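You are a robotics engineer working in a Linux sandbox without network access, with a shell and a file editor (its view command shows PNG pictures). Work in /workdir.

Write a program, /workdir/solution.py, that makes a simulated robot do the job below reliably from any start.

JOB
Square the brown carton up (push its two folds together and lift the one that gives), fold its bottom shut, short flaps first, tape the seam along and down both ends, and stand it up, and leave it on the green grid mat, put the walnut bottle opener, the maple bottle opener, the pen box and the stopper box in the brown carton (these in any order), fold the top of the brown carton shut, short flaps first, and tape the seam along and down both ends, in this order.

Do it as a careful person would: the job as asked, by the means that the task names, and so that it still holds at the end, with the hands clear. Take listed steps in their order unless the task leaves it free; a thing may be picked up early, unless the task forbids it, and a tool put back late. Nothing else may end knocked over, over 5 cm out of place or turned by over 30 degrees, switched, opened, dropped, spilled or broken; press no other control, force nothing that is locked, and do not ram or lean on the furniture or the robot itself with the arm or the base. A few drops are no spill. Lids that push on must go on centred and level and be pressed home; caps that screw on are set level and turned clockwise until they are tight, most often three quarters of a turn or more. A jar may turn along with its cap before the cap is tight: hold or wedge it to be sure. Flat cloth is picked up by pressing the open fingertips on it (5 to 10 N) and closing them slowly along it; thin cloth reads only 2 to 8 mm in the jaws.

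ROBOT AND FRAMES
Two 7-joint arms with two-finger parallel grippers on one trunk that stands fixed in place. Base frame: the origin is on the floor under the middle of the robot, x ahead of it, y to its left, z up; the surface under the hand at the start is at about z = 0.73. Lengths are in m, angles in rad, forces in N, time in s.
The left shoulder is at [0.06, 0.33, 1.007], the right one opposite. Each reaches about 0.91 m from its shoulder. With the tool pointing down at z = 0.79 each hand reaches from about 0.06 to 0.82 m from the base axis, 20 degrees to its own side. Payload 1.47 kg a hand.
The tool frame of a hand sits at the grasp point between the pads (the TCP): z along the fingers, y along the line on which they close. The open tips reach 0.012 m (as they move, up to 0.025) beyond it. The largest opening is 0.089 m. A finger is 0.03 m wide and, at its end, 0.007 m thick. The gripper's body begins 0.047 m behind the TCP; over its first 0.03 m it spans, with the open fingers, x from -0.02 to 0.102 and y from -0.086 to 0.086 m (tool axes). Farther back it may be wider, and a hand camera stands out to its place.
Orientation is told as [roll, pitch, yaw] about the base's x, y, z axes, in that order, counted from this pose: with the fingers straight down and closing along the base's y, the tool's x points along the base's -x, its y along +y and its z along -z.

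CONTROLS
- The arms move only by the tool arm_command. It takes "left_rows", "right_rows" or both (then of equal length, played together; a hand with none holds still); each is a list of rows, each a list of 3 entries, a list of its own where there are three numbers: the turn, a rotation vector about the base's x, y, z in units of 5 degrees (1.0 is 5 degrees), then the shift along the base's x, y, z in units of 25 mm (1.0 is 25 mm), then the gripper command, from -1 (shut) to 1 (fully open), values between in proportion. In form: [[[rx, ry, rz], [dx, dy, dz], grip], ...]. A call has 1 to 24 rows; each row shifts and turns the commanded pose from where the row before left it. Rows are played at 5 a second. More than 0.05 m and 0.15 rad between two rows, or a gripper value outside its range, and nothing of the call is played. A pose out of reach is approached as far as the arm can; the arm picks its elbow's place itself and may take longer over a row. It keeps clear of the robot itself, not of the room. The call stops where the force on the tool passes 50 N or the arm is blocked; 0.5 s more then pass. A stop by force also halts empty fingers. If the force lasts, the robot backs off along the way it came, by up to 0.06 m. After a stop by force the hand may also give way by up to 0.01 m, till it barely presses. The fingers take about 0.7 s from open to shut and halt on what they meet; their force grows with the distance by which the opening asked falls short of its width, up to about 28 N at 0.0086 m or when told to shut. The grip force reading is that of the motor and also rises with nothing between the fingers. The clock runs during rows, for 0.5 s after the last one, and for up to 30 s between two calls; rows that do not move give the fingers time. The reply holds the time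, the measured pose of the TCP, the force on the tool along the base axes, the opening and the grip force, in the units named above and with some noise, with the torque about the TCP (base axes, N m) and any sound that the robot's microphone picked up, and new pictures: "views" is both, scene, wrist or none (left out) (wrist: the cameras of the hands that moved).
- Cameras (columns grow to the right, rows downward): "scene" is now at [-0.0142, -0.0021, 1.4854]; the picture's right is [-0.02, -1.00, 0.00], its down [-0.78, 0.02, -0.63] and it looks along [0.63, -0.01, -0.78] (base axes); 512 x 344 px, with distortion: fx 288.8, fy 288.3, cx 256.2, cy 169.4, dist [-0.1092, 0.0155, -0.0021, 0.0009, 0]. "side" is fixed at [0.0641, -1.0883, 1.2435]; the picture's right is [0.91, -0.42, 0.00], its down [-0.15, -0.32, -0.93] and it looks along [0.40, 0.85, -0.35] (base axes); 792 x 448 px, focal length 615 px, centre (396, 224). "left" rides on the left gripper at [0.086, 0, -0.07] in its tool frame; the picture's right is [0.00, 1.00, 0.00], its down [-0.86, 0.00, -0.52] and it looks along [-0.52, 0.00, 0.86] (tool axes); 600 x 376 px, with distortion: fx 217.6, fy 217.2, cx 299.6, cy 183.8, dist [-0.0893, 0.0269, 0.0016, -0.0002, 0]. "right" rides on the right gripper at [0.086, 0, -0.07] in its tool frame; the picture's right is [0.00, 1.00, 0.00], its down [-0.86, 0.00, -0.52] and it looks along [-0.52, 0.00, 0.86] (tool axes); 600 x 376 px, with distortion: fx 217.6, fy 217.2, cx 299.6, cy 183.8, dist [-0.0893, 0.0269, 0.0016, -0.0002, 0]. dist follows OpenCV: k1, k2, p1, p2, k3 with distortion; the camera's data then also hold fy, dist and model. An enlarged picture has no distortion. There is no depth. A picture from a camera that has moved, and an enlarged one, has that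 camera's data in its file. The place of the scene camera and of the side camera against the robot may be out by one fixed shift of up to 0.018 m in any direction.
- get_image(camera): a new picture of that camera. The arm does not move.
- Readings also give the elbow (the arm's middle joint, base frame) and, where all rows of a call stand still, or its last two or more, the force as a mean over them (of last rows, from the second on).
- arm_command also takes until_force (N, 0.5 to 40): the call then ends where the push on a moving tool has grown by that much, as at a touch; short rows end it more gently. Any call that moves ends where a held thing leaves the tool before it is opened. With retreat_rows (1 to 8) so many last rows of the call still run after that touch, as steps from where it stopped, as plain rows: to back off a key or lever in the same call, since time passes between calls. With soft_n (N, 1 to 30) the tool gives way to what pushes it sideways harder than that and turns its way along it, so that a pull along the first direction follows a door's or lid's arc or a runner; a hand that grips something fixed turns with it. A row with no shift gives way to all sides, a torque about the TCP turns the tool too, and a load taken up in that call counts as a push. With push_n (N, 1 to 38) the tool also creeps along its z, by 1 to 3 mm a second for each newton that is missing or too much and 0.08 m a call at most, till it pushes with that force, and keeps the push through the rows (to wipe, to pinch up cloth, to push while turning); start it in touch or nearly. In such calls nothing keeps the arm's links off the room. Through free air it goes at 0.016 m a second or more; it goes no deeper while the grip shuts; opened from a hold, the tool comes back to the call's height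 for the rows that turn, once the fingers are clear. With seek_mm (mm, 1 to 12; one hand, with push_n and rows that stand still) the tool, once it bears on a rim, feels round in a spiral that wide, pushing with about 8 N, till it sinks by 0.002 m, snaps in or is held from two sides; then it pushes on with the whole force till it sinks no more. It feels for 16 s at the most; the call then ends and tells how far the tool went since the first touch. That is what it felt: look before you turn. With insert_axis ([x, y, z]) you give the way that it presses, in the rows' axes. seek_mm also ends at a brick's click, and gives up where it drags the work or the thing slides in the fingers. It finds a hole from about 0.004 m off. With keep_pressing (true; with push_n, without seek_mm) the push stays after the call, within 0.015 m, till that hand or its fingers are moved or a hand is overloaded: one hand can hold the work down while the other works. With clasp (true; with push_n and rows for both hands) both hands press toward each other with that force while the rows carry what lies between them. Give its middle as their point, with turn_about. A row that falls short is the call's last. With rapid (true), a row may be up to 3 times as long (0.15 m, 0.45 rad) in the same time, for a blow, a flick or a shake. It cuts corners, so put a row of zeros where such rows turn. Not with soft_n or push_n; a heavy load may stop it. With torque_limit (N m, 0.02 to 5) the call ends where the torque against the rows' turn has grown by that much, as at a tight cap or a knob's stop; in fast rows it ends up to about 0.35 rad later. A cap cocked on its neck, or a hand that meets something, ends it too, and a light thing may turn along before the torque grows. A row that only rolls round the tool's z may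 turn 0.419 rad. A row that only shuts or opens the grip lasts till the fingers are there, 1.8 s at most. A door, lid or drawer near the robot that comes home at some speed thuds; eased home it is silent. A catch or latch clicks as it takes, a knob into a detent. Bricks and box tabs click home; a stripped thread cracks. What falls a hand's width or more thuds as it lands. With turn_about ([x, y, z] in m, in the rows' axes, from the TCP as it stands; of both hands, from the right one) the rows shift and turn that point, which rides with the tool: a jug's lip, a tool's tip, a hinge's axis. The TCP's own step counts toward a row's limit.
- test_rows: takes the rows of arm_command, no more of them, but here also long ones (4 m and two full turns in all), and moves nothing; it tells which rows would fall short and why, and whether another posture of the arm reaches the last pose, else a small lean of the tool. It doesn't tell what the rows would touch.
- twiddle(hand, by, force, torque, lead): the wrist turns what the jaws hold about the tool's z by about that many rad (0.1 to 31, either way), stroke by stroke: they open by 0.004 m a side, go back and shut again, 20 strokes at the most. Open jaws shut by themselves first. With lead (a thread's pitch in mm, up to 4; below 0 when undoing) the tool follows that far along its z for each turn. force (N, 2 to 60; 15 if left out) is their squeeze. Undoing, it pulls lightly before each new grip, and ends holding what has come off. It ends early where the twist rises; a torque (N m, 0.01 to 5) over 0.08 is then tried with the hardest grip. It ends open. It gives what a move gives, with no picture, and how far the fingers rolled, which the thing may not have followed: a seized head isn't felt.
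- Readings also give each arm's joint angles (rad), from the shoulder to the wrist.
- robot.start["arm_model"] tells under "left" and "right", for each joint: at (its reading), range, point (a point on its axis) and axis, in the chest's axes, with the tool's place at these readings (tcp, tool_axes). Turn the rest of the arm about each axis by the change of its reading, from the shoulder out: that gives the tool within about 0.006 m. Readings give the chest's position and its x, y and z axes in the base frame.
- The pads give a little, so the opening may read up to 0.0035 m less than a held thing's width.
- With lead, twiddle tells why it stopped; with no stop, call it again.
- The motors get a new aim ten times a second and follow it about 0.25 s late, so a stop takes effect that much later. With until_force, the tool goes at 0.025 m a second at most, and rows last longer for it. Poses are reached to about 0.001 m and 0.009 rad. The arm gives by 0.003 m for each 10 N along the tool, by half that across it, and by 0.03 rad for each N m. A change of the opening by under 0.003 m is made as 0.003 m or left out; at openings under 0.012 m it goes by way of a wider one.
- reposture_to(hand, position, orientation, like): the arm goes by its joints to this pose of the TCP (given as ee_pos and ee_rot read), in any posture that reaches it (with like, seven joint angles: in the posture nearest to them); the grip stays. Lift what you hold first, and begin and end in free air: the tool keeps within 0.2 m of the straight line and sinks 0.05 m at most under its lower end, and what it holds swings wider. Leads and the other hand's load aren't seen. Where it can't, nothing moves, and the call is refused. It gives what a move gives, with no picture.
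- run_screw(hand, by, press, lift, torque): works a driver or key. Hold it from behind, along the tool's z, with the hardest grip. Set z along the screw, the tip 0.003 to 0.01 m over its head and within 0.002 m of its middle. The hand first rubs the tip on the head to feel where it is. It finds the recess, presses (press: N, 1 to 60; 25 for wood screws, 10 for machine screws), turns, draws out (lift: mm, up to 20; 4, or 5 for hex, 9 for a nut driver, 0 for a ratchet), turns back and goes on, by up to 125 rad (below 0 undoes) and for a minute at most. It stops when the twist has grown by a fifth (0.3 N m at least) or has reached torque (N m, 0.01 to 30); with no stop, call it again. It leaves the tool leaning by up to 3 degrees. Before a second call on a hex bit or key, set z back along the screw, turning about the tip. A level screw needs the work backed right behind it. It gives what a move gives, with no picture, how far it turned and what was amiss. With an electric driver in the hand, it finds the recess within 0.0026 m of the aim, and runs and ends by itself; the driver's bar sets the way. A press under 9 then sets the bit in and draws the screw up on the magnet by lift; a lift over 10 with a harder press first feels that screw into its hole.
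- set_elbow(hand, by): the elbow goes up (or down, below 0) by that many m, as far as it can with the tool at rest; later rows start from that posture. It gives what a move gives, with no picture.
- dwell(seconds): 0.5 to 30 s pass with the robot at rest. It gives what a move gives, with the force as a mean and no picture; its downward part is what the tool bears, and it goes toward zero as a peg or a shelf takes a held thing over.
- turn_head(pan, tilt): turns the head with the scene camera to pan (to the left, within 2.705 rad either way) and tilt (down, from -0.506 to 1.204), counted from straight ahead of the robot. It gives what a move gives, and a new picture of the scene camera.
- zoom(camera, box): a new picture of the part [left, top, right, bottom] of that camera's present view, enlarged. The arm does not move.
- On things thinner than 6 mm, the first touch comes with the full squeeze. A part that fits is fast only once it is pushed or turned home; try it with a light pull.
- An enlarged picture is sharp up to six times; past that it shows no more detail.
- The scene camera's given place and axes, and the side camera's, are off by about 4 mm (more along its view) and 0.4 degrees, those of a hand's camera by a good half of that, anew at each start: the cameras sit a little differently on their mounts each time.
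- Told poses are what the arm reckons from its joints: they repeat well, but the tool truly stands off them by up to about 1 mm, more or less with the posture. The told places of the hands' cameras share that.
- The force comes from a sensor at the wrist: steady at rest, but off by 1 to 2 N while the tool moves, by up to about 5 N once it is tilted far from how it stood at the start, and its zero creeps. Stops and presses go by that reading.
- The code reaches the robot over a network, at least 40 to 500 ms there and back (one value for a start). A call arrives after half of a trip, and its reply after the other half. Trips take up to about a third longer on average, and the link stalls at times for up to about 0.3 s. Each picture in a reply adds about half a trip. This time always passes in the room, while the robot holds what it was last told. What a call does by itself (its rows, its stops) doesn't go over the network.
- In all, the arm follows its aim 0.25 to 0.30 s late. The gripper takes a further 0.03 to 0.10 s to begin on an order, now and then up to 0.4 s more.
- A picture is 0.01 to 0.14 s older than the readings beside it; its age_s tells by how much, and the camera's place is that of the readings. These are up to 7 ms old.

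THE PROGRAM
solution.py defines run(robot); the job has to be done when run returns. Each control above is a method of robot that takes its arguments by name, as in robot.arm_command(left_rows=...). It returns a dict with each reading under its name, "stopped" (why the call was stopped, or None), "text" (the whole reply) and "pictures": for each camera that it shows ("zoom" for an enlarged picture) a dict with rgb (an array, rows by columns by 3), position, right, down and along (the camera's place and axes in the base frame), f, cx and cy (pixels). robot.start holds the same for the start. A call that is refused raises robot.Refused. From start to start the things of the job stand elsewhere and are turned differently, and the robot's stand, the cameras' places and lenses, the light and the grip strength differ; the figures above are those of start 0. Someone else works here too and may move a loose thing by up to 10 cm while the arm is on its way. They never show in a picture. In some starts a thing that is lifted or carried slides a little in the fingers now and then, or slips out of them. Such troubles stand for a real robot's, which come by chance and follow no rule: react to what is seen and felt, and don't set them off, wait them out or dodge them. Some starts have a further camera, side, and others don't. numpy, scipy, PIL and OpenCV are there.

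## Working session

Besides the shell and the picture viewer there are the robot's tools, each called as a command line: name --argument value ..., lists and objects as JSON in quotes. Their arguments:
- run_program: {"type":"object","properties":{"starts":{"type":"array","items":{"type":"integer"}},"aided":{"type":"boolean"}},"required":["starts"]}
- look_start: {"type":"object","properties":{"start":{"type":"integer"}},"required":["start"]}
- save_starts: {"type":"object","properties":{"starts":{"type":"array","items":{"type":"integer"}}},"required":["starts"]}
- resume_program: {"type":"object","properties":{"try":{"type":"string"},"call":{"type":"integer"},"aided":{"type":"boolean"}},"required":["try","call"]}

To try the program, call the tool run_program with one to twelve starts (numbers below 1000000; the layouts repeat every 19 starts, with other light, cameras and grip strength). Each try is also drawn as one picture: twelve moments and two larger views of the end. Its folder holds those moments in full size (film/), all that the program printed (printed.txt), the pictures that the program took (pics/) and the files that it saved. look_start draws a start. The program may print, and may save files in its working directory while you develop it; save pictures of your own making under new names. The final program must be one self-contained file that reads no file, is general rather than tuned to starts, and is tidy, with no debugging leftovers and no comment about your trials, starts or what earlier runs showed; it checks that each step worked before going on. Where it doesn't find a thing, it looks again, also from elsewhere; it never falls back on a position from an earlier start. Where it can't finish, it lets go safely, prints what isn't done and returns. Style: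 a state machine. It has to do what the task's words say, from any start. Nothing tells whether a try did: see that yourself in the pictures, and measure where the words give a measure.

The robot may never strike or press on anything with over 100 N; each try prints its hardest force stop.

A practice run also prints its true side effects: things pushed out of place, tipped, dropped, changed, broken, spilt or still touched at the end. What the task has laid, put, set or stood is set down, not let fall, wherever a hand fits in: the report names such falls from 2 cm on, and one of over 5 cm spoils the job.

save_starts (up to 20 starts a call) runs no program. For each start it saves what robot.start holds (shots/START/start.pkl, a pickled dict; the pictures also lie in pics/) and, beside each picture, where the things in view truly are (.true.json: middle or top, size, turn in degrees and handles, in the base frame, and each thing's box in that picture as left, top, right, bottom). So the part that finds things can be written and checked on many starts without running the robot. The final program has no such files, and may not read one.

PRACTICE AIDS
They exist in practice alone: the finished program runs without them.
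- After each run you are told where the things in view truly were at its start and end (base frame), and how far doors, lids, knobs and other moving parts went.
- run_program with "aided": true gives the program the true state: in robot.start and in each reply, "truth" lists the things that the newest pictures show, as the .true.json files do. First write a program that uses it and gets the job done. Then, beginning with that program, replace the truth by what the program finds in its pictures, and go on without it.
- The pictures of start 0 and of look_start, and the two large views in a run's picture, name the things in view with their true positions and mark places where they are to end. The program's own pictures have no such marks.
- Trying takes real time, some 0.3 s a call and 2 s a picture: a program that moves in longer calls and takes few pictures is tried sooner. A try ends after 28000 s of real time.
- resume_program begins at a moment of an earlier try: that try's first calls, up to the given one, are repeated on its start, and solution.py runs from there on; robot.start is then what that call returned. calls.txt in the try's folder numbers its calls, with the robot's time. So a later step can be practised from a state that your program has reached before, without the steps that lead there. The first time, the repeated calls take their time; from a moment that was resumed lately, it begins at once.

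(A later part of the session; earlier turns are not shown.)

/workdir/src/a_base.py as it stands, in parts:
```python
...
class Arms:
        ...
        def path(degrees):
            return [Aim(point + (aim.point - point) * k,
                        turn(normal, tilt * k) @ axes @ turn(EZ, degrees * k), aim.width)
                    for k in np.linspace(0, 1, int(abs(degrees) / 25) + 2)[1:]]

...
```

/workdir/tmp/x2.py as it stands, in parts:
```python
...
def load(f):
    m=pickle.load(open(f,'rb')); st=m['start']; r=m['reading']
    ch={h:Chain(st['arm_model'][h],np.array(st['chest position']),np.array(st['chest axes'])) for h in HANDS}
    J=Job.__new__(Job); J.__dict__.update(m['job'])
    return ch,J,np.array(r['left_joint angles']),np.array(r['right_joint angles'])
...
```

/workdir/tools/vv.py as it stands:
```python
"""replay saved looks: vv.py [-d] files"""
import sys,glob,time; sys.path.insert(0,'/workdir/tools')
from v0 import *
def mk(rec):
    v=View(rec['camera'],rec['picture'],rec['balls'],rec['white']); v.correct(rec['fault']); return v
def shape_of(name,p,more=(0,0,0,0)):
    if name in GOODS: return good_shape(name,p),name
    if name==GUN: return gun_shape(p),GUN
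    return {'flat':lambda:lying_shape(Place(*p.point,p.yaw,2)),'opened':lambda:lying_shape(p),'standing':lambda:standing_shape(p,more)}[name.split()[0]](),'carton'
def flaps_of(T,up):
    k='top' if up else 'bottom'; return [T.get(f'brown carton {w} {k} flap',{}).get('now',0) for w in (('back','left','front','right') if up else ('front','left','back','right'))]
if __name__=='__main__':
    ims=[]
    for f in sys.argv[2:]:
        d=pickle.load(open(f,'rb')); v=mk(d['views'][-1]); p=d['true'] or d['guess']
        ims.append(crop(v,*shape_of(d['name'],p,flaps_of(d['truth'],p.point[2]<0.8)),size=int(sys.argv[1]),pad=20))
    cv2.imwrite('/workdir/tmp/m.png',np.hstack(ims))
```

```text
truly, at the start (base frame, m): brown carton middle [0.538, -0.135, 0.732], turned -90.0 degrees; green grid mat top [0.538, -0.21, 0.73], turned -90.0 degrees; walnut bottle opener middle [0.45, 0.056, 0.741], turned 98.0 degrees; brown carton inside top [0.496, -0.135, 0.808], turned -90.0 degrees; maple bottle opener middle [0.453, 0.193, 0.741], turned -171.0 degrees; pen box middle [0.637, 0.089, 0.743], turned -74.0 degrees; stopper box middle [0.71, 0.175, 0.749], turned 7.0 degrees; brown carton back wall middle [0.538, -0.285, 0.741], turned to 178.0 degrees (shut 90.0, open 0.0); brown carton back top flap middle [0.624, -0.285, 0.741], turned to 0.0 degrees (shut 90.0, open 0.0); brown carton back bottom flap middle [0.452, -0.285, 0.741], turned to 0.0 degrees (shut 90.0, open 0.0); brown carton right bottom flap middle [0.456, -0.32, 0.734], turned to -0.0 degrees (shut 90.0, open 0.0); red tape gun middle [0.562, -0.523, 0.759], turned 5.0 degrees; brown carton front top flap middle [0.624, -0.135, 0.732], turned to 0.0 degrees (shut 90.0, open 0.0); brown carton front bottom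 flap middle [0.452, -0.135, 0.732], turned to 0.0 degrees (shut 90.0, open 0.0); brown carton left wall middle [0.538, -0.1, 0.738], turned to 2.0 degrees (shut 90.0, open 0.0); brown carton left top flap middle [0.62, -0.1, 0.738], turned to 0.0 degrees (shut 90.0, open 0.0)
truly, at the end (base frame, m): brown carton middle [0.613, -0.134, 0.78], turned -77.0 degrees; green grid mat top [0.538, -0.21, 0.73], turned -90.0 degrees; walnut bottle opener middle [0.536, -0.186, 0.77], turned 18.0 degrees; brown carton inside top [0.539, -0.151, 0.738], turned -77.0 degrees; maple bottle opener middle [0.536, -0.191, 0.748], turned -158.0 degrees; pen box middle [0.529, -0.174, 0.793], turned -160.0 degrees; stopper box middle [0.562, -0.095, 0.756], turned -70.0 degrees; red tape gun middle [0.562, -0.524, 0.759], turned 5.0 degrees; catcher bottom middle [0.588, 0.627, 0.762], turned -90.0 degrees
truly, parts that move: brown carton back wall turns from 90 (shut) to 0 (open) degrees: 178 at the start, 45.6 to 178 on the way, 90.2 at the end; brown carton back top flap turns from 90 (shut) to 0 (open) degrees: 0 at the start, -2.3 to 90.3 on the way, 90.2 at the end; brown carton back bottom flap turns from 90 (shut) to 0 (open) degrees: 0 at the start, -12.9 to 90.3 on the way, 90 at the end; brown carton right bottom flap turns from 90 (shut) to 0 (open) degrees: -0 at the start, -0.2 to 92.1 on the way, 89.7 at the end; brown carton front top flap turns from 90 (shut) to 0 (open) degrees: 0 at the start, -1.4 to 90.3 on the way, 90.2 at the end; brown carton front bottom flap turns from 90 (shut) to 0 (open) degrees: 0 at the start, 0 to 90.3 on the way, 90 at the end; brown carton left wall turns from 90 (shut) to 0 (open) degrees: 2 at the start, 2 to 134.4 on the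 way, 89.8 at the end; brown carton left top flap turns from 90 (shut) to 0 (open) degrees: 0 at the start, -1.4 to 90.8 on the way, 89.9 at the end
0:survey 11:find_things 16:make_room 17:square 36:upend 46:overfold 54:short_flaps 63:long_flaps 71:shut 76:take_gun 84:lift_gun 89:first_end 110:seam 116:last_end 121:down_end 127:leave_seam 132:put_gun 142:check_tape 150:turn_over 166:seek_good 173:pick 180:stow 192:pick 199:stow 212:pick 219:stow 231:pick 238:stow 251:short_flaps 260:long_flaps 268:shut 273:take_gun 281:lift_gun 286:first_end 308:seam 317:last_end 322:down_end 327:leave_seam 332:put_gun 342:check_tape 350:finish !! The job is done.
real 1059

start 234: the program ran to its end; ended at 804 s after 366 calls; force stops 0; side effects: none; picture: runs/096_start234/film.png
truly, at the start (base frame, m): brown carton middle [0.548, -0.13, 0.732], turned -67.0 degrees; green grid mat top [0.538, -0.21, 0.73], turned -90.0 degrees; walnut bottle opener middle [0.474, 0.089, 0.741], turned -154.0 degrees; brown carton inside top [0.509, -0.147, 0.808], turned -67.0 degrees; maple bottle opener middle [0.463, 0.24, 0.741], turned 170.0 degrees; pen box middle [0.575, 0.112, 0.743], turned -167.0 degrees; stopper box middle [0.829, 0.031, 0.749], turned -12.0 degrees; brown carton back bottom flap middle [0.526, -0.302, 0.741], turned to 0.0 degrees (shut 90.0, open 0.0); brown carton right bottom flap middle [0.544, -0.333, 0.734], turned to -0.0 degrees (shut 90.0, open 0.0); brown carton back wall middle [0.606, -0.268, 0.741], turned to 178.0 degrees (shut 90.0, open 0.0); brown carton front bottom flap middle [0.468, -0.164, 0.732], turned to 0.0 degrees (shut 90.0, open 0.0); brown carton left bottom flap middle [0.458, -0.13, 0.738], turned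 to 0.0 degrees (shut 90.0, open 0.0); brown carton left wall middle [0.534, -0.098, 0.738], turned to 2.0 degrees (shut 90.0, open 0.0); red tape gun middle [0.538, -0.48, 0.759], turned -4.0 degrees; brown carton back top flap middle [0.686, -0.235, 0.741], turned to 0.0 degrees (shut 90.0, open 0.0); brown carton right top flap middle [0.696, -0.269, 0.734], turned to -0.0 degrees (shut 90.0, open 0.0)
truly, at the end (base frame, m): brown carton middle [0.616, -0.132, 0.78], turned -76.0 degrees; green grid mat top [0.538, -0.21, 0.73], turned -90.0 degrees; walnut bottle opener middle [0.542, -0.192, 0.77], turned -159.0 degrees; brown carton inside top [0.542, -0.15, 0.738], turned -76.0 degrees; maple bottle opener middle [0.542, -0.194, 0.748], turned -158.0 degrees; pen box middle [0.535, -0.178, 0.794], turned -160.0 degrees; stopper box middle [0.563, -0.092, 0.756], turned -70.0 degrees; red tape gun middle [0.54, -0.48, 0.759], turned -3.0 degrees; catcher bottom middle [0.588, 0.627, 0.762], turned -90.0 degrees; notched catcher side middle [0.588, 0.675, 0.766], turned -90.0 degrees
truly, parts that move: brown carton back bottom flap turns from 90 (shut) to 0 (open) degrees: 0 at the start, -13.9 to 90.3 on the way, 90 at the end; brown carton right bottom flap turns from 90 (shut) to 0 (open) degrees: -0 at the start, -0.5 to 91.5 on the way, 89.7 at the end; brown carton back wall turns from 90 (shut) to 0 (open) degrees: 178 at the start, 45.9 to 178 on the way, 90.3 at the end; brown carton front bottom flap turns from 90 (shut) to 0 (open) degrees: 0 at the start, 0 to 90.3 on the way, 90 at the end; brown carton left bottom flap turns from 90 (shut) to 0 (open) degrees: 0 at the start, 0 to 91.3 on the way, 89.7 at the end; brown carton left wall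 turns from 90 (shut) to 0 (open) degrees: 2 at the start, 2 to 134.1 on the way, 89.7 at the end; brown carton back top flap turns from 90 (shut) to 0 (open) degrees: 0 at the start, -2.1 to 90.3 on the way, 90.1 at the end; brown carton right top flap turns from 90 (shut) to 0 (open) degrees: -0 at the start, -0 to 91.7 on the way, 89.8 at the end
0:survey 11:find_things 16:make_room 17:square 36:upend 45:overfold 53:short_flaps 62:long_flaps 70:shut 75:take_gun 83:lift_gun 88:first_end 107:seam 113:last_end 118:down_end 125:leave_seam 130:put_gun 140:check_tape 148:turn_over 164:seek_good 171:pick 178:stow 190:pick 197:fetch 204:pick 211:stow 224:pick 231:stow 243:pick 250:stow 263:short_flaps 272:long_flaps 280:shut 285:take_gun 293:lift_gun 298:first_end 319:seam 329:last_end 334:down_end 340:leave_seam 346:put_gun 356:check_tape 364:finish !! The job is done.
real 1037

start 235: the program ran to its end; ended at 923 s after 409 calls; force stops 0; side effects: none; picture: runs/096_start235/film.png
truly, at the start (base frame, m): brown carton middle [0.656, -0.108, 0.732], turned -74.0 degrees; green grid mat top [0.638, -0.11, 0.73], turned -90.0 degrees; walnut bottle opener middle [0.553, 0.14, 0.741], turned -100.0 degrees; brown carton inside top [0.616, -0.119, 0.808], turned -74.0 degrees; maple bottle opener middle [0.493, 0.262, 0.741], turned -4.0 degrees; pen box middle [0.696, 0.325, 0.743], turned -122.0 degrees; stopper box middle [0.732, 0.174, 0.749], turned -133.0 degrees; brown carton front bottom flap middle [0.573, -0.132, 0.732], turned to 0.0 degrees (shut 90.0, open 0.0); brown carton left bottom flap middle [0.567, -0.097, 0.738], turned to 0.0 degrees (shut 90.0, open 0.0); brown carton back bottom flap middle [0.615, -0.276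, 0.741], turned to 0.0 degrees (shut 90.0, open 0.0); brown carton right bottom flap middle [0.629, -0.308, 0.734], turned to -0.0 degrees (shut 90.0, open 0.0); brown carton left wall middle [0.646, -0.074, 0.738], turned to 2.0 degrees (shut 90.0, open 0.0); brown carton back wall middle [0.698, -0.251, 0.741], turned to 178.0 degrees (shut 90.0, open 0.0); red tape gun middle [0.651, -0.436, 0.759], turned -17.0 degrees
truly, at the end (base frame, m): brown carton middle [0.671, -0.131, 0.78], turned -78.0 degrees; green grid mat top [0.638, -0.11, 0.73], turned -90.0 degrees; walnut bottle opener middle [0.595, -0.189, 0.77], turned -161.0 degrees; brown carton inside top [0.596, -0.148, 0.738], turned -78.0 degrees; maple bottle opener middle [0.591, -0.193, 0.748], turned 19.0 degrees; pen box middle [0.589, -0.176, 0.794], turned -161.0 degrees; stopper box middle [0.614, -0.094, 0.756], turned -72.0 degrees
truly, parts that move: brown carton front bottom flap turns from 90 (shut) to 0 (open) degrees: 0 at the start, 0 to 90.3 on the way, 90 at the end; brown carton left bottom flap turns from 90 (shut) to 0 (open) degrees: 0 at the start, -0.4 to 92.4 on the way, 89.7 at the end; brown carton back bottom flap turns from 90 (shut) to 0 (open) degrees: 0 at the start, -12.9 to 90.3 on the way, 90 at the end; brown carton right bottom flap turns from 90 (shut) to 0 (open) degrees: -0 at the start, -0.3 to 91.7 on the way, 89.7 at the end; brown carton left wall turns from 90 (shut) to 0 (open) degrees: 2 at the start, 2 to 134.3 on the way, 89.8 at the end; brown carton back wall turns from 90 (shut) to 0 (open) degrees: 178 at the start, 45.7 to 178 on the way, 90.2 at the end; brown carton left top flap turns from 90 (shut) to 0 (open) degrees: 0 at the start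, -1.4 to 91.5 on the way, 89.8 at the end; brown carton front top flap turns from 90 (shut) to 0 (open) degrees: 0 at the start, -1.7 to 90.3 on the way, 90.1 at the end
0:survey 11:find_things 16:make_room 27:make_room 28:square 47:upend 57:overfold 66:short_flaps 75:long_flaps 83:shut 88:take_gun 96:lift_gun 103:first_end 123:seam 130:last_end 135:down_end 140:leave_seam 145:put_gun !! put_gun: the tape gun slipped out of the right hand
149:review_gun 153:take_gun 162:put_gun 171:check_tape 179:turn_over 196:seek_good 203:pick 210:stow 222:pick 229:stow 242:pick !! pick: the walnut bottle opener slipped out of the left hand
251:review_goods 251:review_carton 256:seek_good 263:pick 270:stow 282:pick 289:stow 302:short_flaps 311:long_flaps 319:shut 323:take_gun 331:lift_gun 338:first_end 359:seam 371:last_end 376:down_end 383:leave_seam 389:put_gun 399:check_tape 407:finish !! The job is done.
real 1157
```

```bash
cd /workdir && awk '/^== stow/{n++} n>=3' runs/096_start224/log.txt | cut -c1-250 | head -60; ls runs/096_start224/p*inside*; ls tmp/*.py | tr '\n' ' '
```

```text
== stow
232 to_hub:1802 t545 L[0.513 0.176 1.02] F[-1.1 -0.2 -0.3] w47 q[-0.0 -0.2 0.2 2.2 0.6 1.0 -1.5] e[0.06 0.32 1.3] 
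   see standing carton scene 1 q98 n245 [90, -2, -1, -1, 1] err [-0.2 -1.7] -0.4 sh90
234 reaching_in:1816 t548 L[0.549 -0.17 0.984] F[-1.0 -0.1 -0.4] w47 bb90 fb90? lb89? lw89 rb89 map[-10, -43, 18]/10/0 sto[35, 50, 26]/6/0 wal[1, -42, 236]/0/5 c[0.618, -0.132, 0.78] y-76.0 t90
235 reaching_in:1818 t556 L[0.536 -0.174 0.824] F[0.5 0.1 0.1] w47 bb90 fb90 lb89 lw89? rb89 map[-10, -44, 18]/10/0 sto[33, 50, 26]/6/0 wal[-13, -42, 73]/6/10 c[0.615, -0.13, 0.78] y-75.0 t90 [sto at [560, -93, 756] y-69 t0]
236 set_down:1774 t557 L[0.536 -0.174 0.824] F[0.2 0.0 0.1] w47 bb90 fb90 lb89 lw89? rb89 map[-10, -44, 18]/10/0 sto[33, 50, 26]/6/0 wal[-13, -41, 73]/6/10 c[0.615, -0.13, 0.78] y-75.0 t90
237 set_down:1775 t559 L[0.535 -0.173 0.814] F[-0.7 -0.2 -0.7] w47 bb90 fb90 lb89 lw89? rb89 map[-10, -43, 18]/10/0 sto[34, 50, 26]/6/0 wal[-11, -41, 64]/6/10 c[0.613, -0.131, 0.78] y-75.0 t90 stopped in row 5 (left hand): the force on the tool chang
238 set_down:1774 t560 L[0.536 -0.173 0.814] F[-0.8 -0.2 -0.6] w47 
239 set_down:1775 t562 L[0.537 -0.174 0.794] F[-0.7 -0.1 0.8] w47 bb90 fb90 lb89 lw89? rb89 map[-10, -44, 18]/10/0 sto[34, 50, 26]/6/0 wal[-10, -42, 44]/6/10 c[0.613, -0.131, 0.78] y-75.0 t90 stopped in row 10 (left hand): the force on the tool chang
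240 set_down:1780 t564 L[0.536 -0.174 0.794] F[0.1 0.2 0.2] w56 bb90 fb90 lb89 lw89? rb89 map[-11, -42, 18]/9/0 sto[35, 51, 26]/5/0 wal[-10, -40, 40]/4/0 c[0.611, -0.133, 0.78] y-75.0 t90 [map at [537, -196, 748] y-156 t0] [wal at [537, -194, 770] y1
241 stow:1861 t565 L[0.535 -0.169 0.804] F[-0.6 0.0 0.1] w56 bb90 fb90 lb89 lw89? rb89 map[-10, -43, 18]/10/0 sto[34, 50, 26]/6/0 wal[-10, -41, 40]/4/0 c[0.61, -0.133, 0.78] y-76.0 t90
242 reaching_in:1823 t569 L[0.547 -0.17 0.985] F[-0.8 -0.4 0.3] w56 bb90? fb90 lb89? lw89 rb89 map[-9, -43, 18]/10/0 sto[35, 50, 26]/6/0 wal[-9, -42, 40]/4/0 c[0.61, -0.133, 0.78] y-76.0 t90
243 look_in:1806 t570 L[0.535 -0.123 0.985] F[-0.8 0.0 -0.3] w89 
   patch 1584
245 go_on:1844 t573 L[0.513 0.178 1.021] F[-0.5 -0.6 0.4] w89 
== pick
246 pick:1738 t575 L[0.617 0.17 0.962] F[-0.9 -0.1 0.2] w89 q[-0.2 0.3 0.4 1.7 0.4 1.1 -1.6] e[0.21 0.34 1.27] 
247 pick:1739 t576 L[0.653 0.164 0.869] F[-0.6 -0.2 0.2] w62 
   see pen box left 1 q100/100 n76 [0] err [-0.4 -0.7] -0.2 sh90
249 pick:1747 t578 L[0.652 0.139 0.816] F[-0.2 -0.1 0.2] w62 
250 pick:1748 t581 L[0.653 0.118 0.77] F[-0.9 -0.1 0.8] w62  [pen at [593, 73, 743] y-178 t0] stopped in row 12 (left hand): the force on the tool changed by as much as was asked; the 
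!! pick: a hand met something on its way
== review_goods
== review_carton
252 back_off:969 t584 L[0.653 0.118 0.77] F[-0.7 -0.3 0.2] w82 R[0.36 -0.56 1.12] F[0.2 0.0 0.0] w80  [pen at [587, 74, 743] y-175 t0]
253 back_off:973 t587 L[0.652 0.135 1.039] F[-0.4 -0.2 0.2] w82 
254 back_off:975 t589 L[0.36 0.521 1.12] F[-0.5 -0.2 -0.4] w82 q[-0.4 -0.4 -0.1 2.0 -0.0 1.5 -0.5] e[-0.0 0.31 1.3] 
255 back_off:975 t590 R[0.36 -0.56 1.12] F[-0.2 -0.1 0.1] w80 q[0.0 -0.4 -0.5 1.9 -0.2 1.6 -0.5] e[-0.01 -0.36 1.3] 
   see standing carton scene 1 q98/74/45/56 n245 [90, -3, -1, -1, 1] err [-0.1 -1.7] -0.3 sh90
== seek_good
257 to_hub:1802 t595 L[0.506 0.177 1.02] F[-0.7 -0.4 0.2] w82 q[0.0 -0.2 0.1 2.2 0.6 1.0 -1.5] e[0.06 0.33 1.3] 
   see standing carton scene 1 q97 n240 [90, -3, -1, -1, 1] err [-0.1 -1.6] -0.4 sh90
259 look_in:1806 t598 L[0.529 -0.125 0.985] F[-1.2 0.0 0.5] w89 
   patch 297
== retrieve
261 reaching_in:1816 t600 L[0.53 -0.134 0.985] F[-0.7 -0.4 0.3] w0 
262 reaching_in:1818 t607 L[0.572 -0.106 0.865] F[-0.7 -0.2 -0.2] w0 
263 reaching_in:1818 t608 L[0.576 -0.103 0.863] F[-0.5 -0.1 -0.1] w0 
264 retrieve:1876 t610 L[0.575 -0.104 0.858] F[-0.8 -0.4 0.2] w0 bb90 fb90 lb89 lw89 rb89? map[-10, -43, 18]/10/0 sto[34, 50, 26]/6/0 wal[-10, -41, 40]/4/0 c[0.611, -0.133, 0.78] y-76.0 t90 stopped in row 3 (left hand): the force on the tool changed 
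265 retrieve:1879 t612 L[0.576 -0.103 0.87] F[-0.5 -0.2 0.0] w51 bb90 fb90 lb89 lw89 rb89? map[-11, -42, 18]/9/0 sto[34, 50, 26]/5/0 wal[-10, -40, 40]/4/0 c[0.624, -0.132, 0.78] y-80.0 t90 [map at [545, -189, 748] y-161 t0] [sto at [573, -90, 756] y-
266 retrieve:1880 t614 L[0.575 -0.103 0.839] F[-1.8 -0.6 2.3] w51 bb90 fb90 ft-3 lb89 lw89 rb89? map[-11, -42, 19]/9/1 sto[34, 50, 26]/5/1 wal[-10, -40, 41]/4/1 c[0.624, -0.132, 0.78] y-80.0 t90
267 retrieve:1881 t616 L[0.575 -0.103 0.838] F[-0.5 -0.3 0.0] w0 bb90 fb90 lb89 lw89 rb89 map[-11, -42, 18]/9/0 sto[35, 50, 26]/5/0 wal[-10, -40, 40]/4/0 c[0.624, -0.132, 0.78] y-80.0 t90
268 reaching_in:1823 t621 L[0.531 -0.134 0.985] F[-0.9 -0.6 0.4] w0 
!! retrieve: the left hand did not get hold of the pen box
== review_goods
== review_carton
270 back_off:969 t624 L[0.531 -0.135 0.986] F[-0.7 -0.1 0.6] w20 R[0.36 -0.56 1.12] F[-0.1 0.1 0.3] w88 
271 back_off:973 t625 L[0.526 -0.115 1.04] F[-0.6 -0.4 0.0] w20 
272 back_off:975 t628 L[0.361 0.52 1.12] F[-0.4 0.0 0.3] w20 q[-0.4 -0.4 -0.1 2.0 -0.0 1.6 -0.5] e[-0.0 0.31 1.3] 
273 back_off:975 t629 R[0.36 -0.56 1.12] F[-0.2 0.1 0.0] w89 q[0.0 -0.4 -0.5 1.9 -0.2 1.6 -0.5] e[-0.01 -0.36 1.3] 
   see standing carton scene 1 q99/78/74/54 n258 [90, -2, -1, -1, 1] err [ 0.3 -1.8] -0.3 sh90
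== seek_good
275 to_hub:1802 t633 L[0.52 0.182 1.02] F[-0.5 -0.2 0.6] w20 q[-0.0 -0.1 0.1 2.1 0.6 1.1 -1.6] e[0.08 0.32 1.3] 
   see standing carton scene 1 q99 n256 [90, -3, -1, -1, 1] err [ 0.3 -1.6] -0.3 sh90
277 look_in:1806 t637 L[0.542 -0.115 0.984] F[-0.6 -0.2 0.2] w89 
   patch 324
== retrieve
279 reaching_in:1816 t640 L[0.543 -0.126 0.984] F[-0.7 -0.5 0.4] w0 
280 reaching_in:1818 t646 L[0.586 -0.101 0.865] F[-0.7 -0.4 -0.2] w0 
281 reaching_in:1818 t647 L[0.59 -0.098 0.863] F[-0.6 -0.2 0.1] w0 
runs/096_start224/p169_inside.pkl
runs/096_start224/p190_inside.pkl
runs/096_start224/p223_inside.pkl
runs/096_start224/p244_inside.pkl
runs/096_start224/p260_inside.pkl
runs/096_start224/p278_inside.pkl
runs/096_start224/p296_inside.pkl
runs/096_start224/p322_inside.pkl
tmp/a.py tmp/exp_gun2.py tmp/exp_gun_last.py tmp/g1.py tmp/g2.py tmp/g3.py tmp/g4.py tmp/gc.py tmp/h1.py tmp/h2.py tmp/i1.py tmp/i2.py tmp/l1.py tmp/main_before_tidy.py tmp/ov.py tmp/q.py tmp/q2.py tmp/q3.py tmp/r.py tmp/ready.py tmp/ready2.py tmp/ready3.py tmp/t.py tmp/t1.py tmp/w1.py tmp/w2.py tmp/w3.py tmp/w3b.py tmp/w4.py tmp/w5.py tmp/w6.py tmp/wrapper.py tmp/x1.py tmp/x2.py tmp/x3.py 
```

```bash
cd /workdir && tools/py - <<'E'
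import sys; sys.path.insert(0,'/workdir/tools')
from vv import *
fs=sorted(glob.glob('runs/096_start224/p*inside.pkl')); ds=[pickle.load(open(f,'rb')) for f in fs]
rows=[]
for f,d in list(zip(fs,ds))[2:6]:
    m=np.uint8(np.clip(np.exp(d['map'])*1.6,0,255))[::-1,::-1,::-1]; rows.append(cv2.resize(m,None,fx=3,fy=3)); print(f,d['box'].point,d['box'].yaw)
top=np.hstack(rows)
raw=np.hstack([d['views'][0]['picture']['rgb'][...,::-1] for d in ds[3:5]])
raw=cv2.resize(raw,(top.shape[1],raw.shape[0]*top.shape[1]//raw.shape[1]))
cv2.imwrite('tmp/m.png',np.vstack([top,raw]))
E
```

```text
runs/096_start224/p223_inside.pkl [ 0.5423 -0.1537  0.78  ] 14.72628350666972
runs/096_start224/p244_inside.pkl [ 0.5438 -0.1527  0.78  ] 14.181606692617866
runs/096_start224/p260_inside.pkl [ 0.5359 -0.1536  0.78  ] 14.179092055981238
runs/096_start224/p278_inside.pkl [ 0.5483 -0.1466  0.78  ] 9.495007383847037
```

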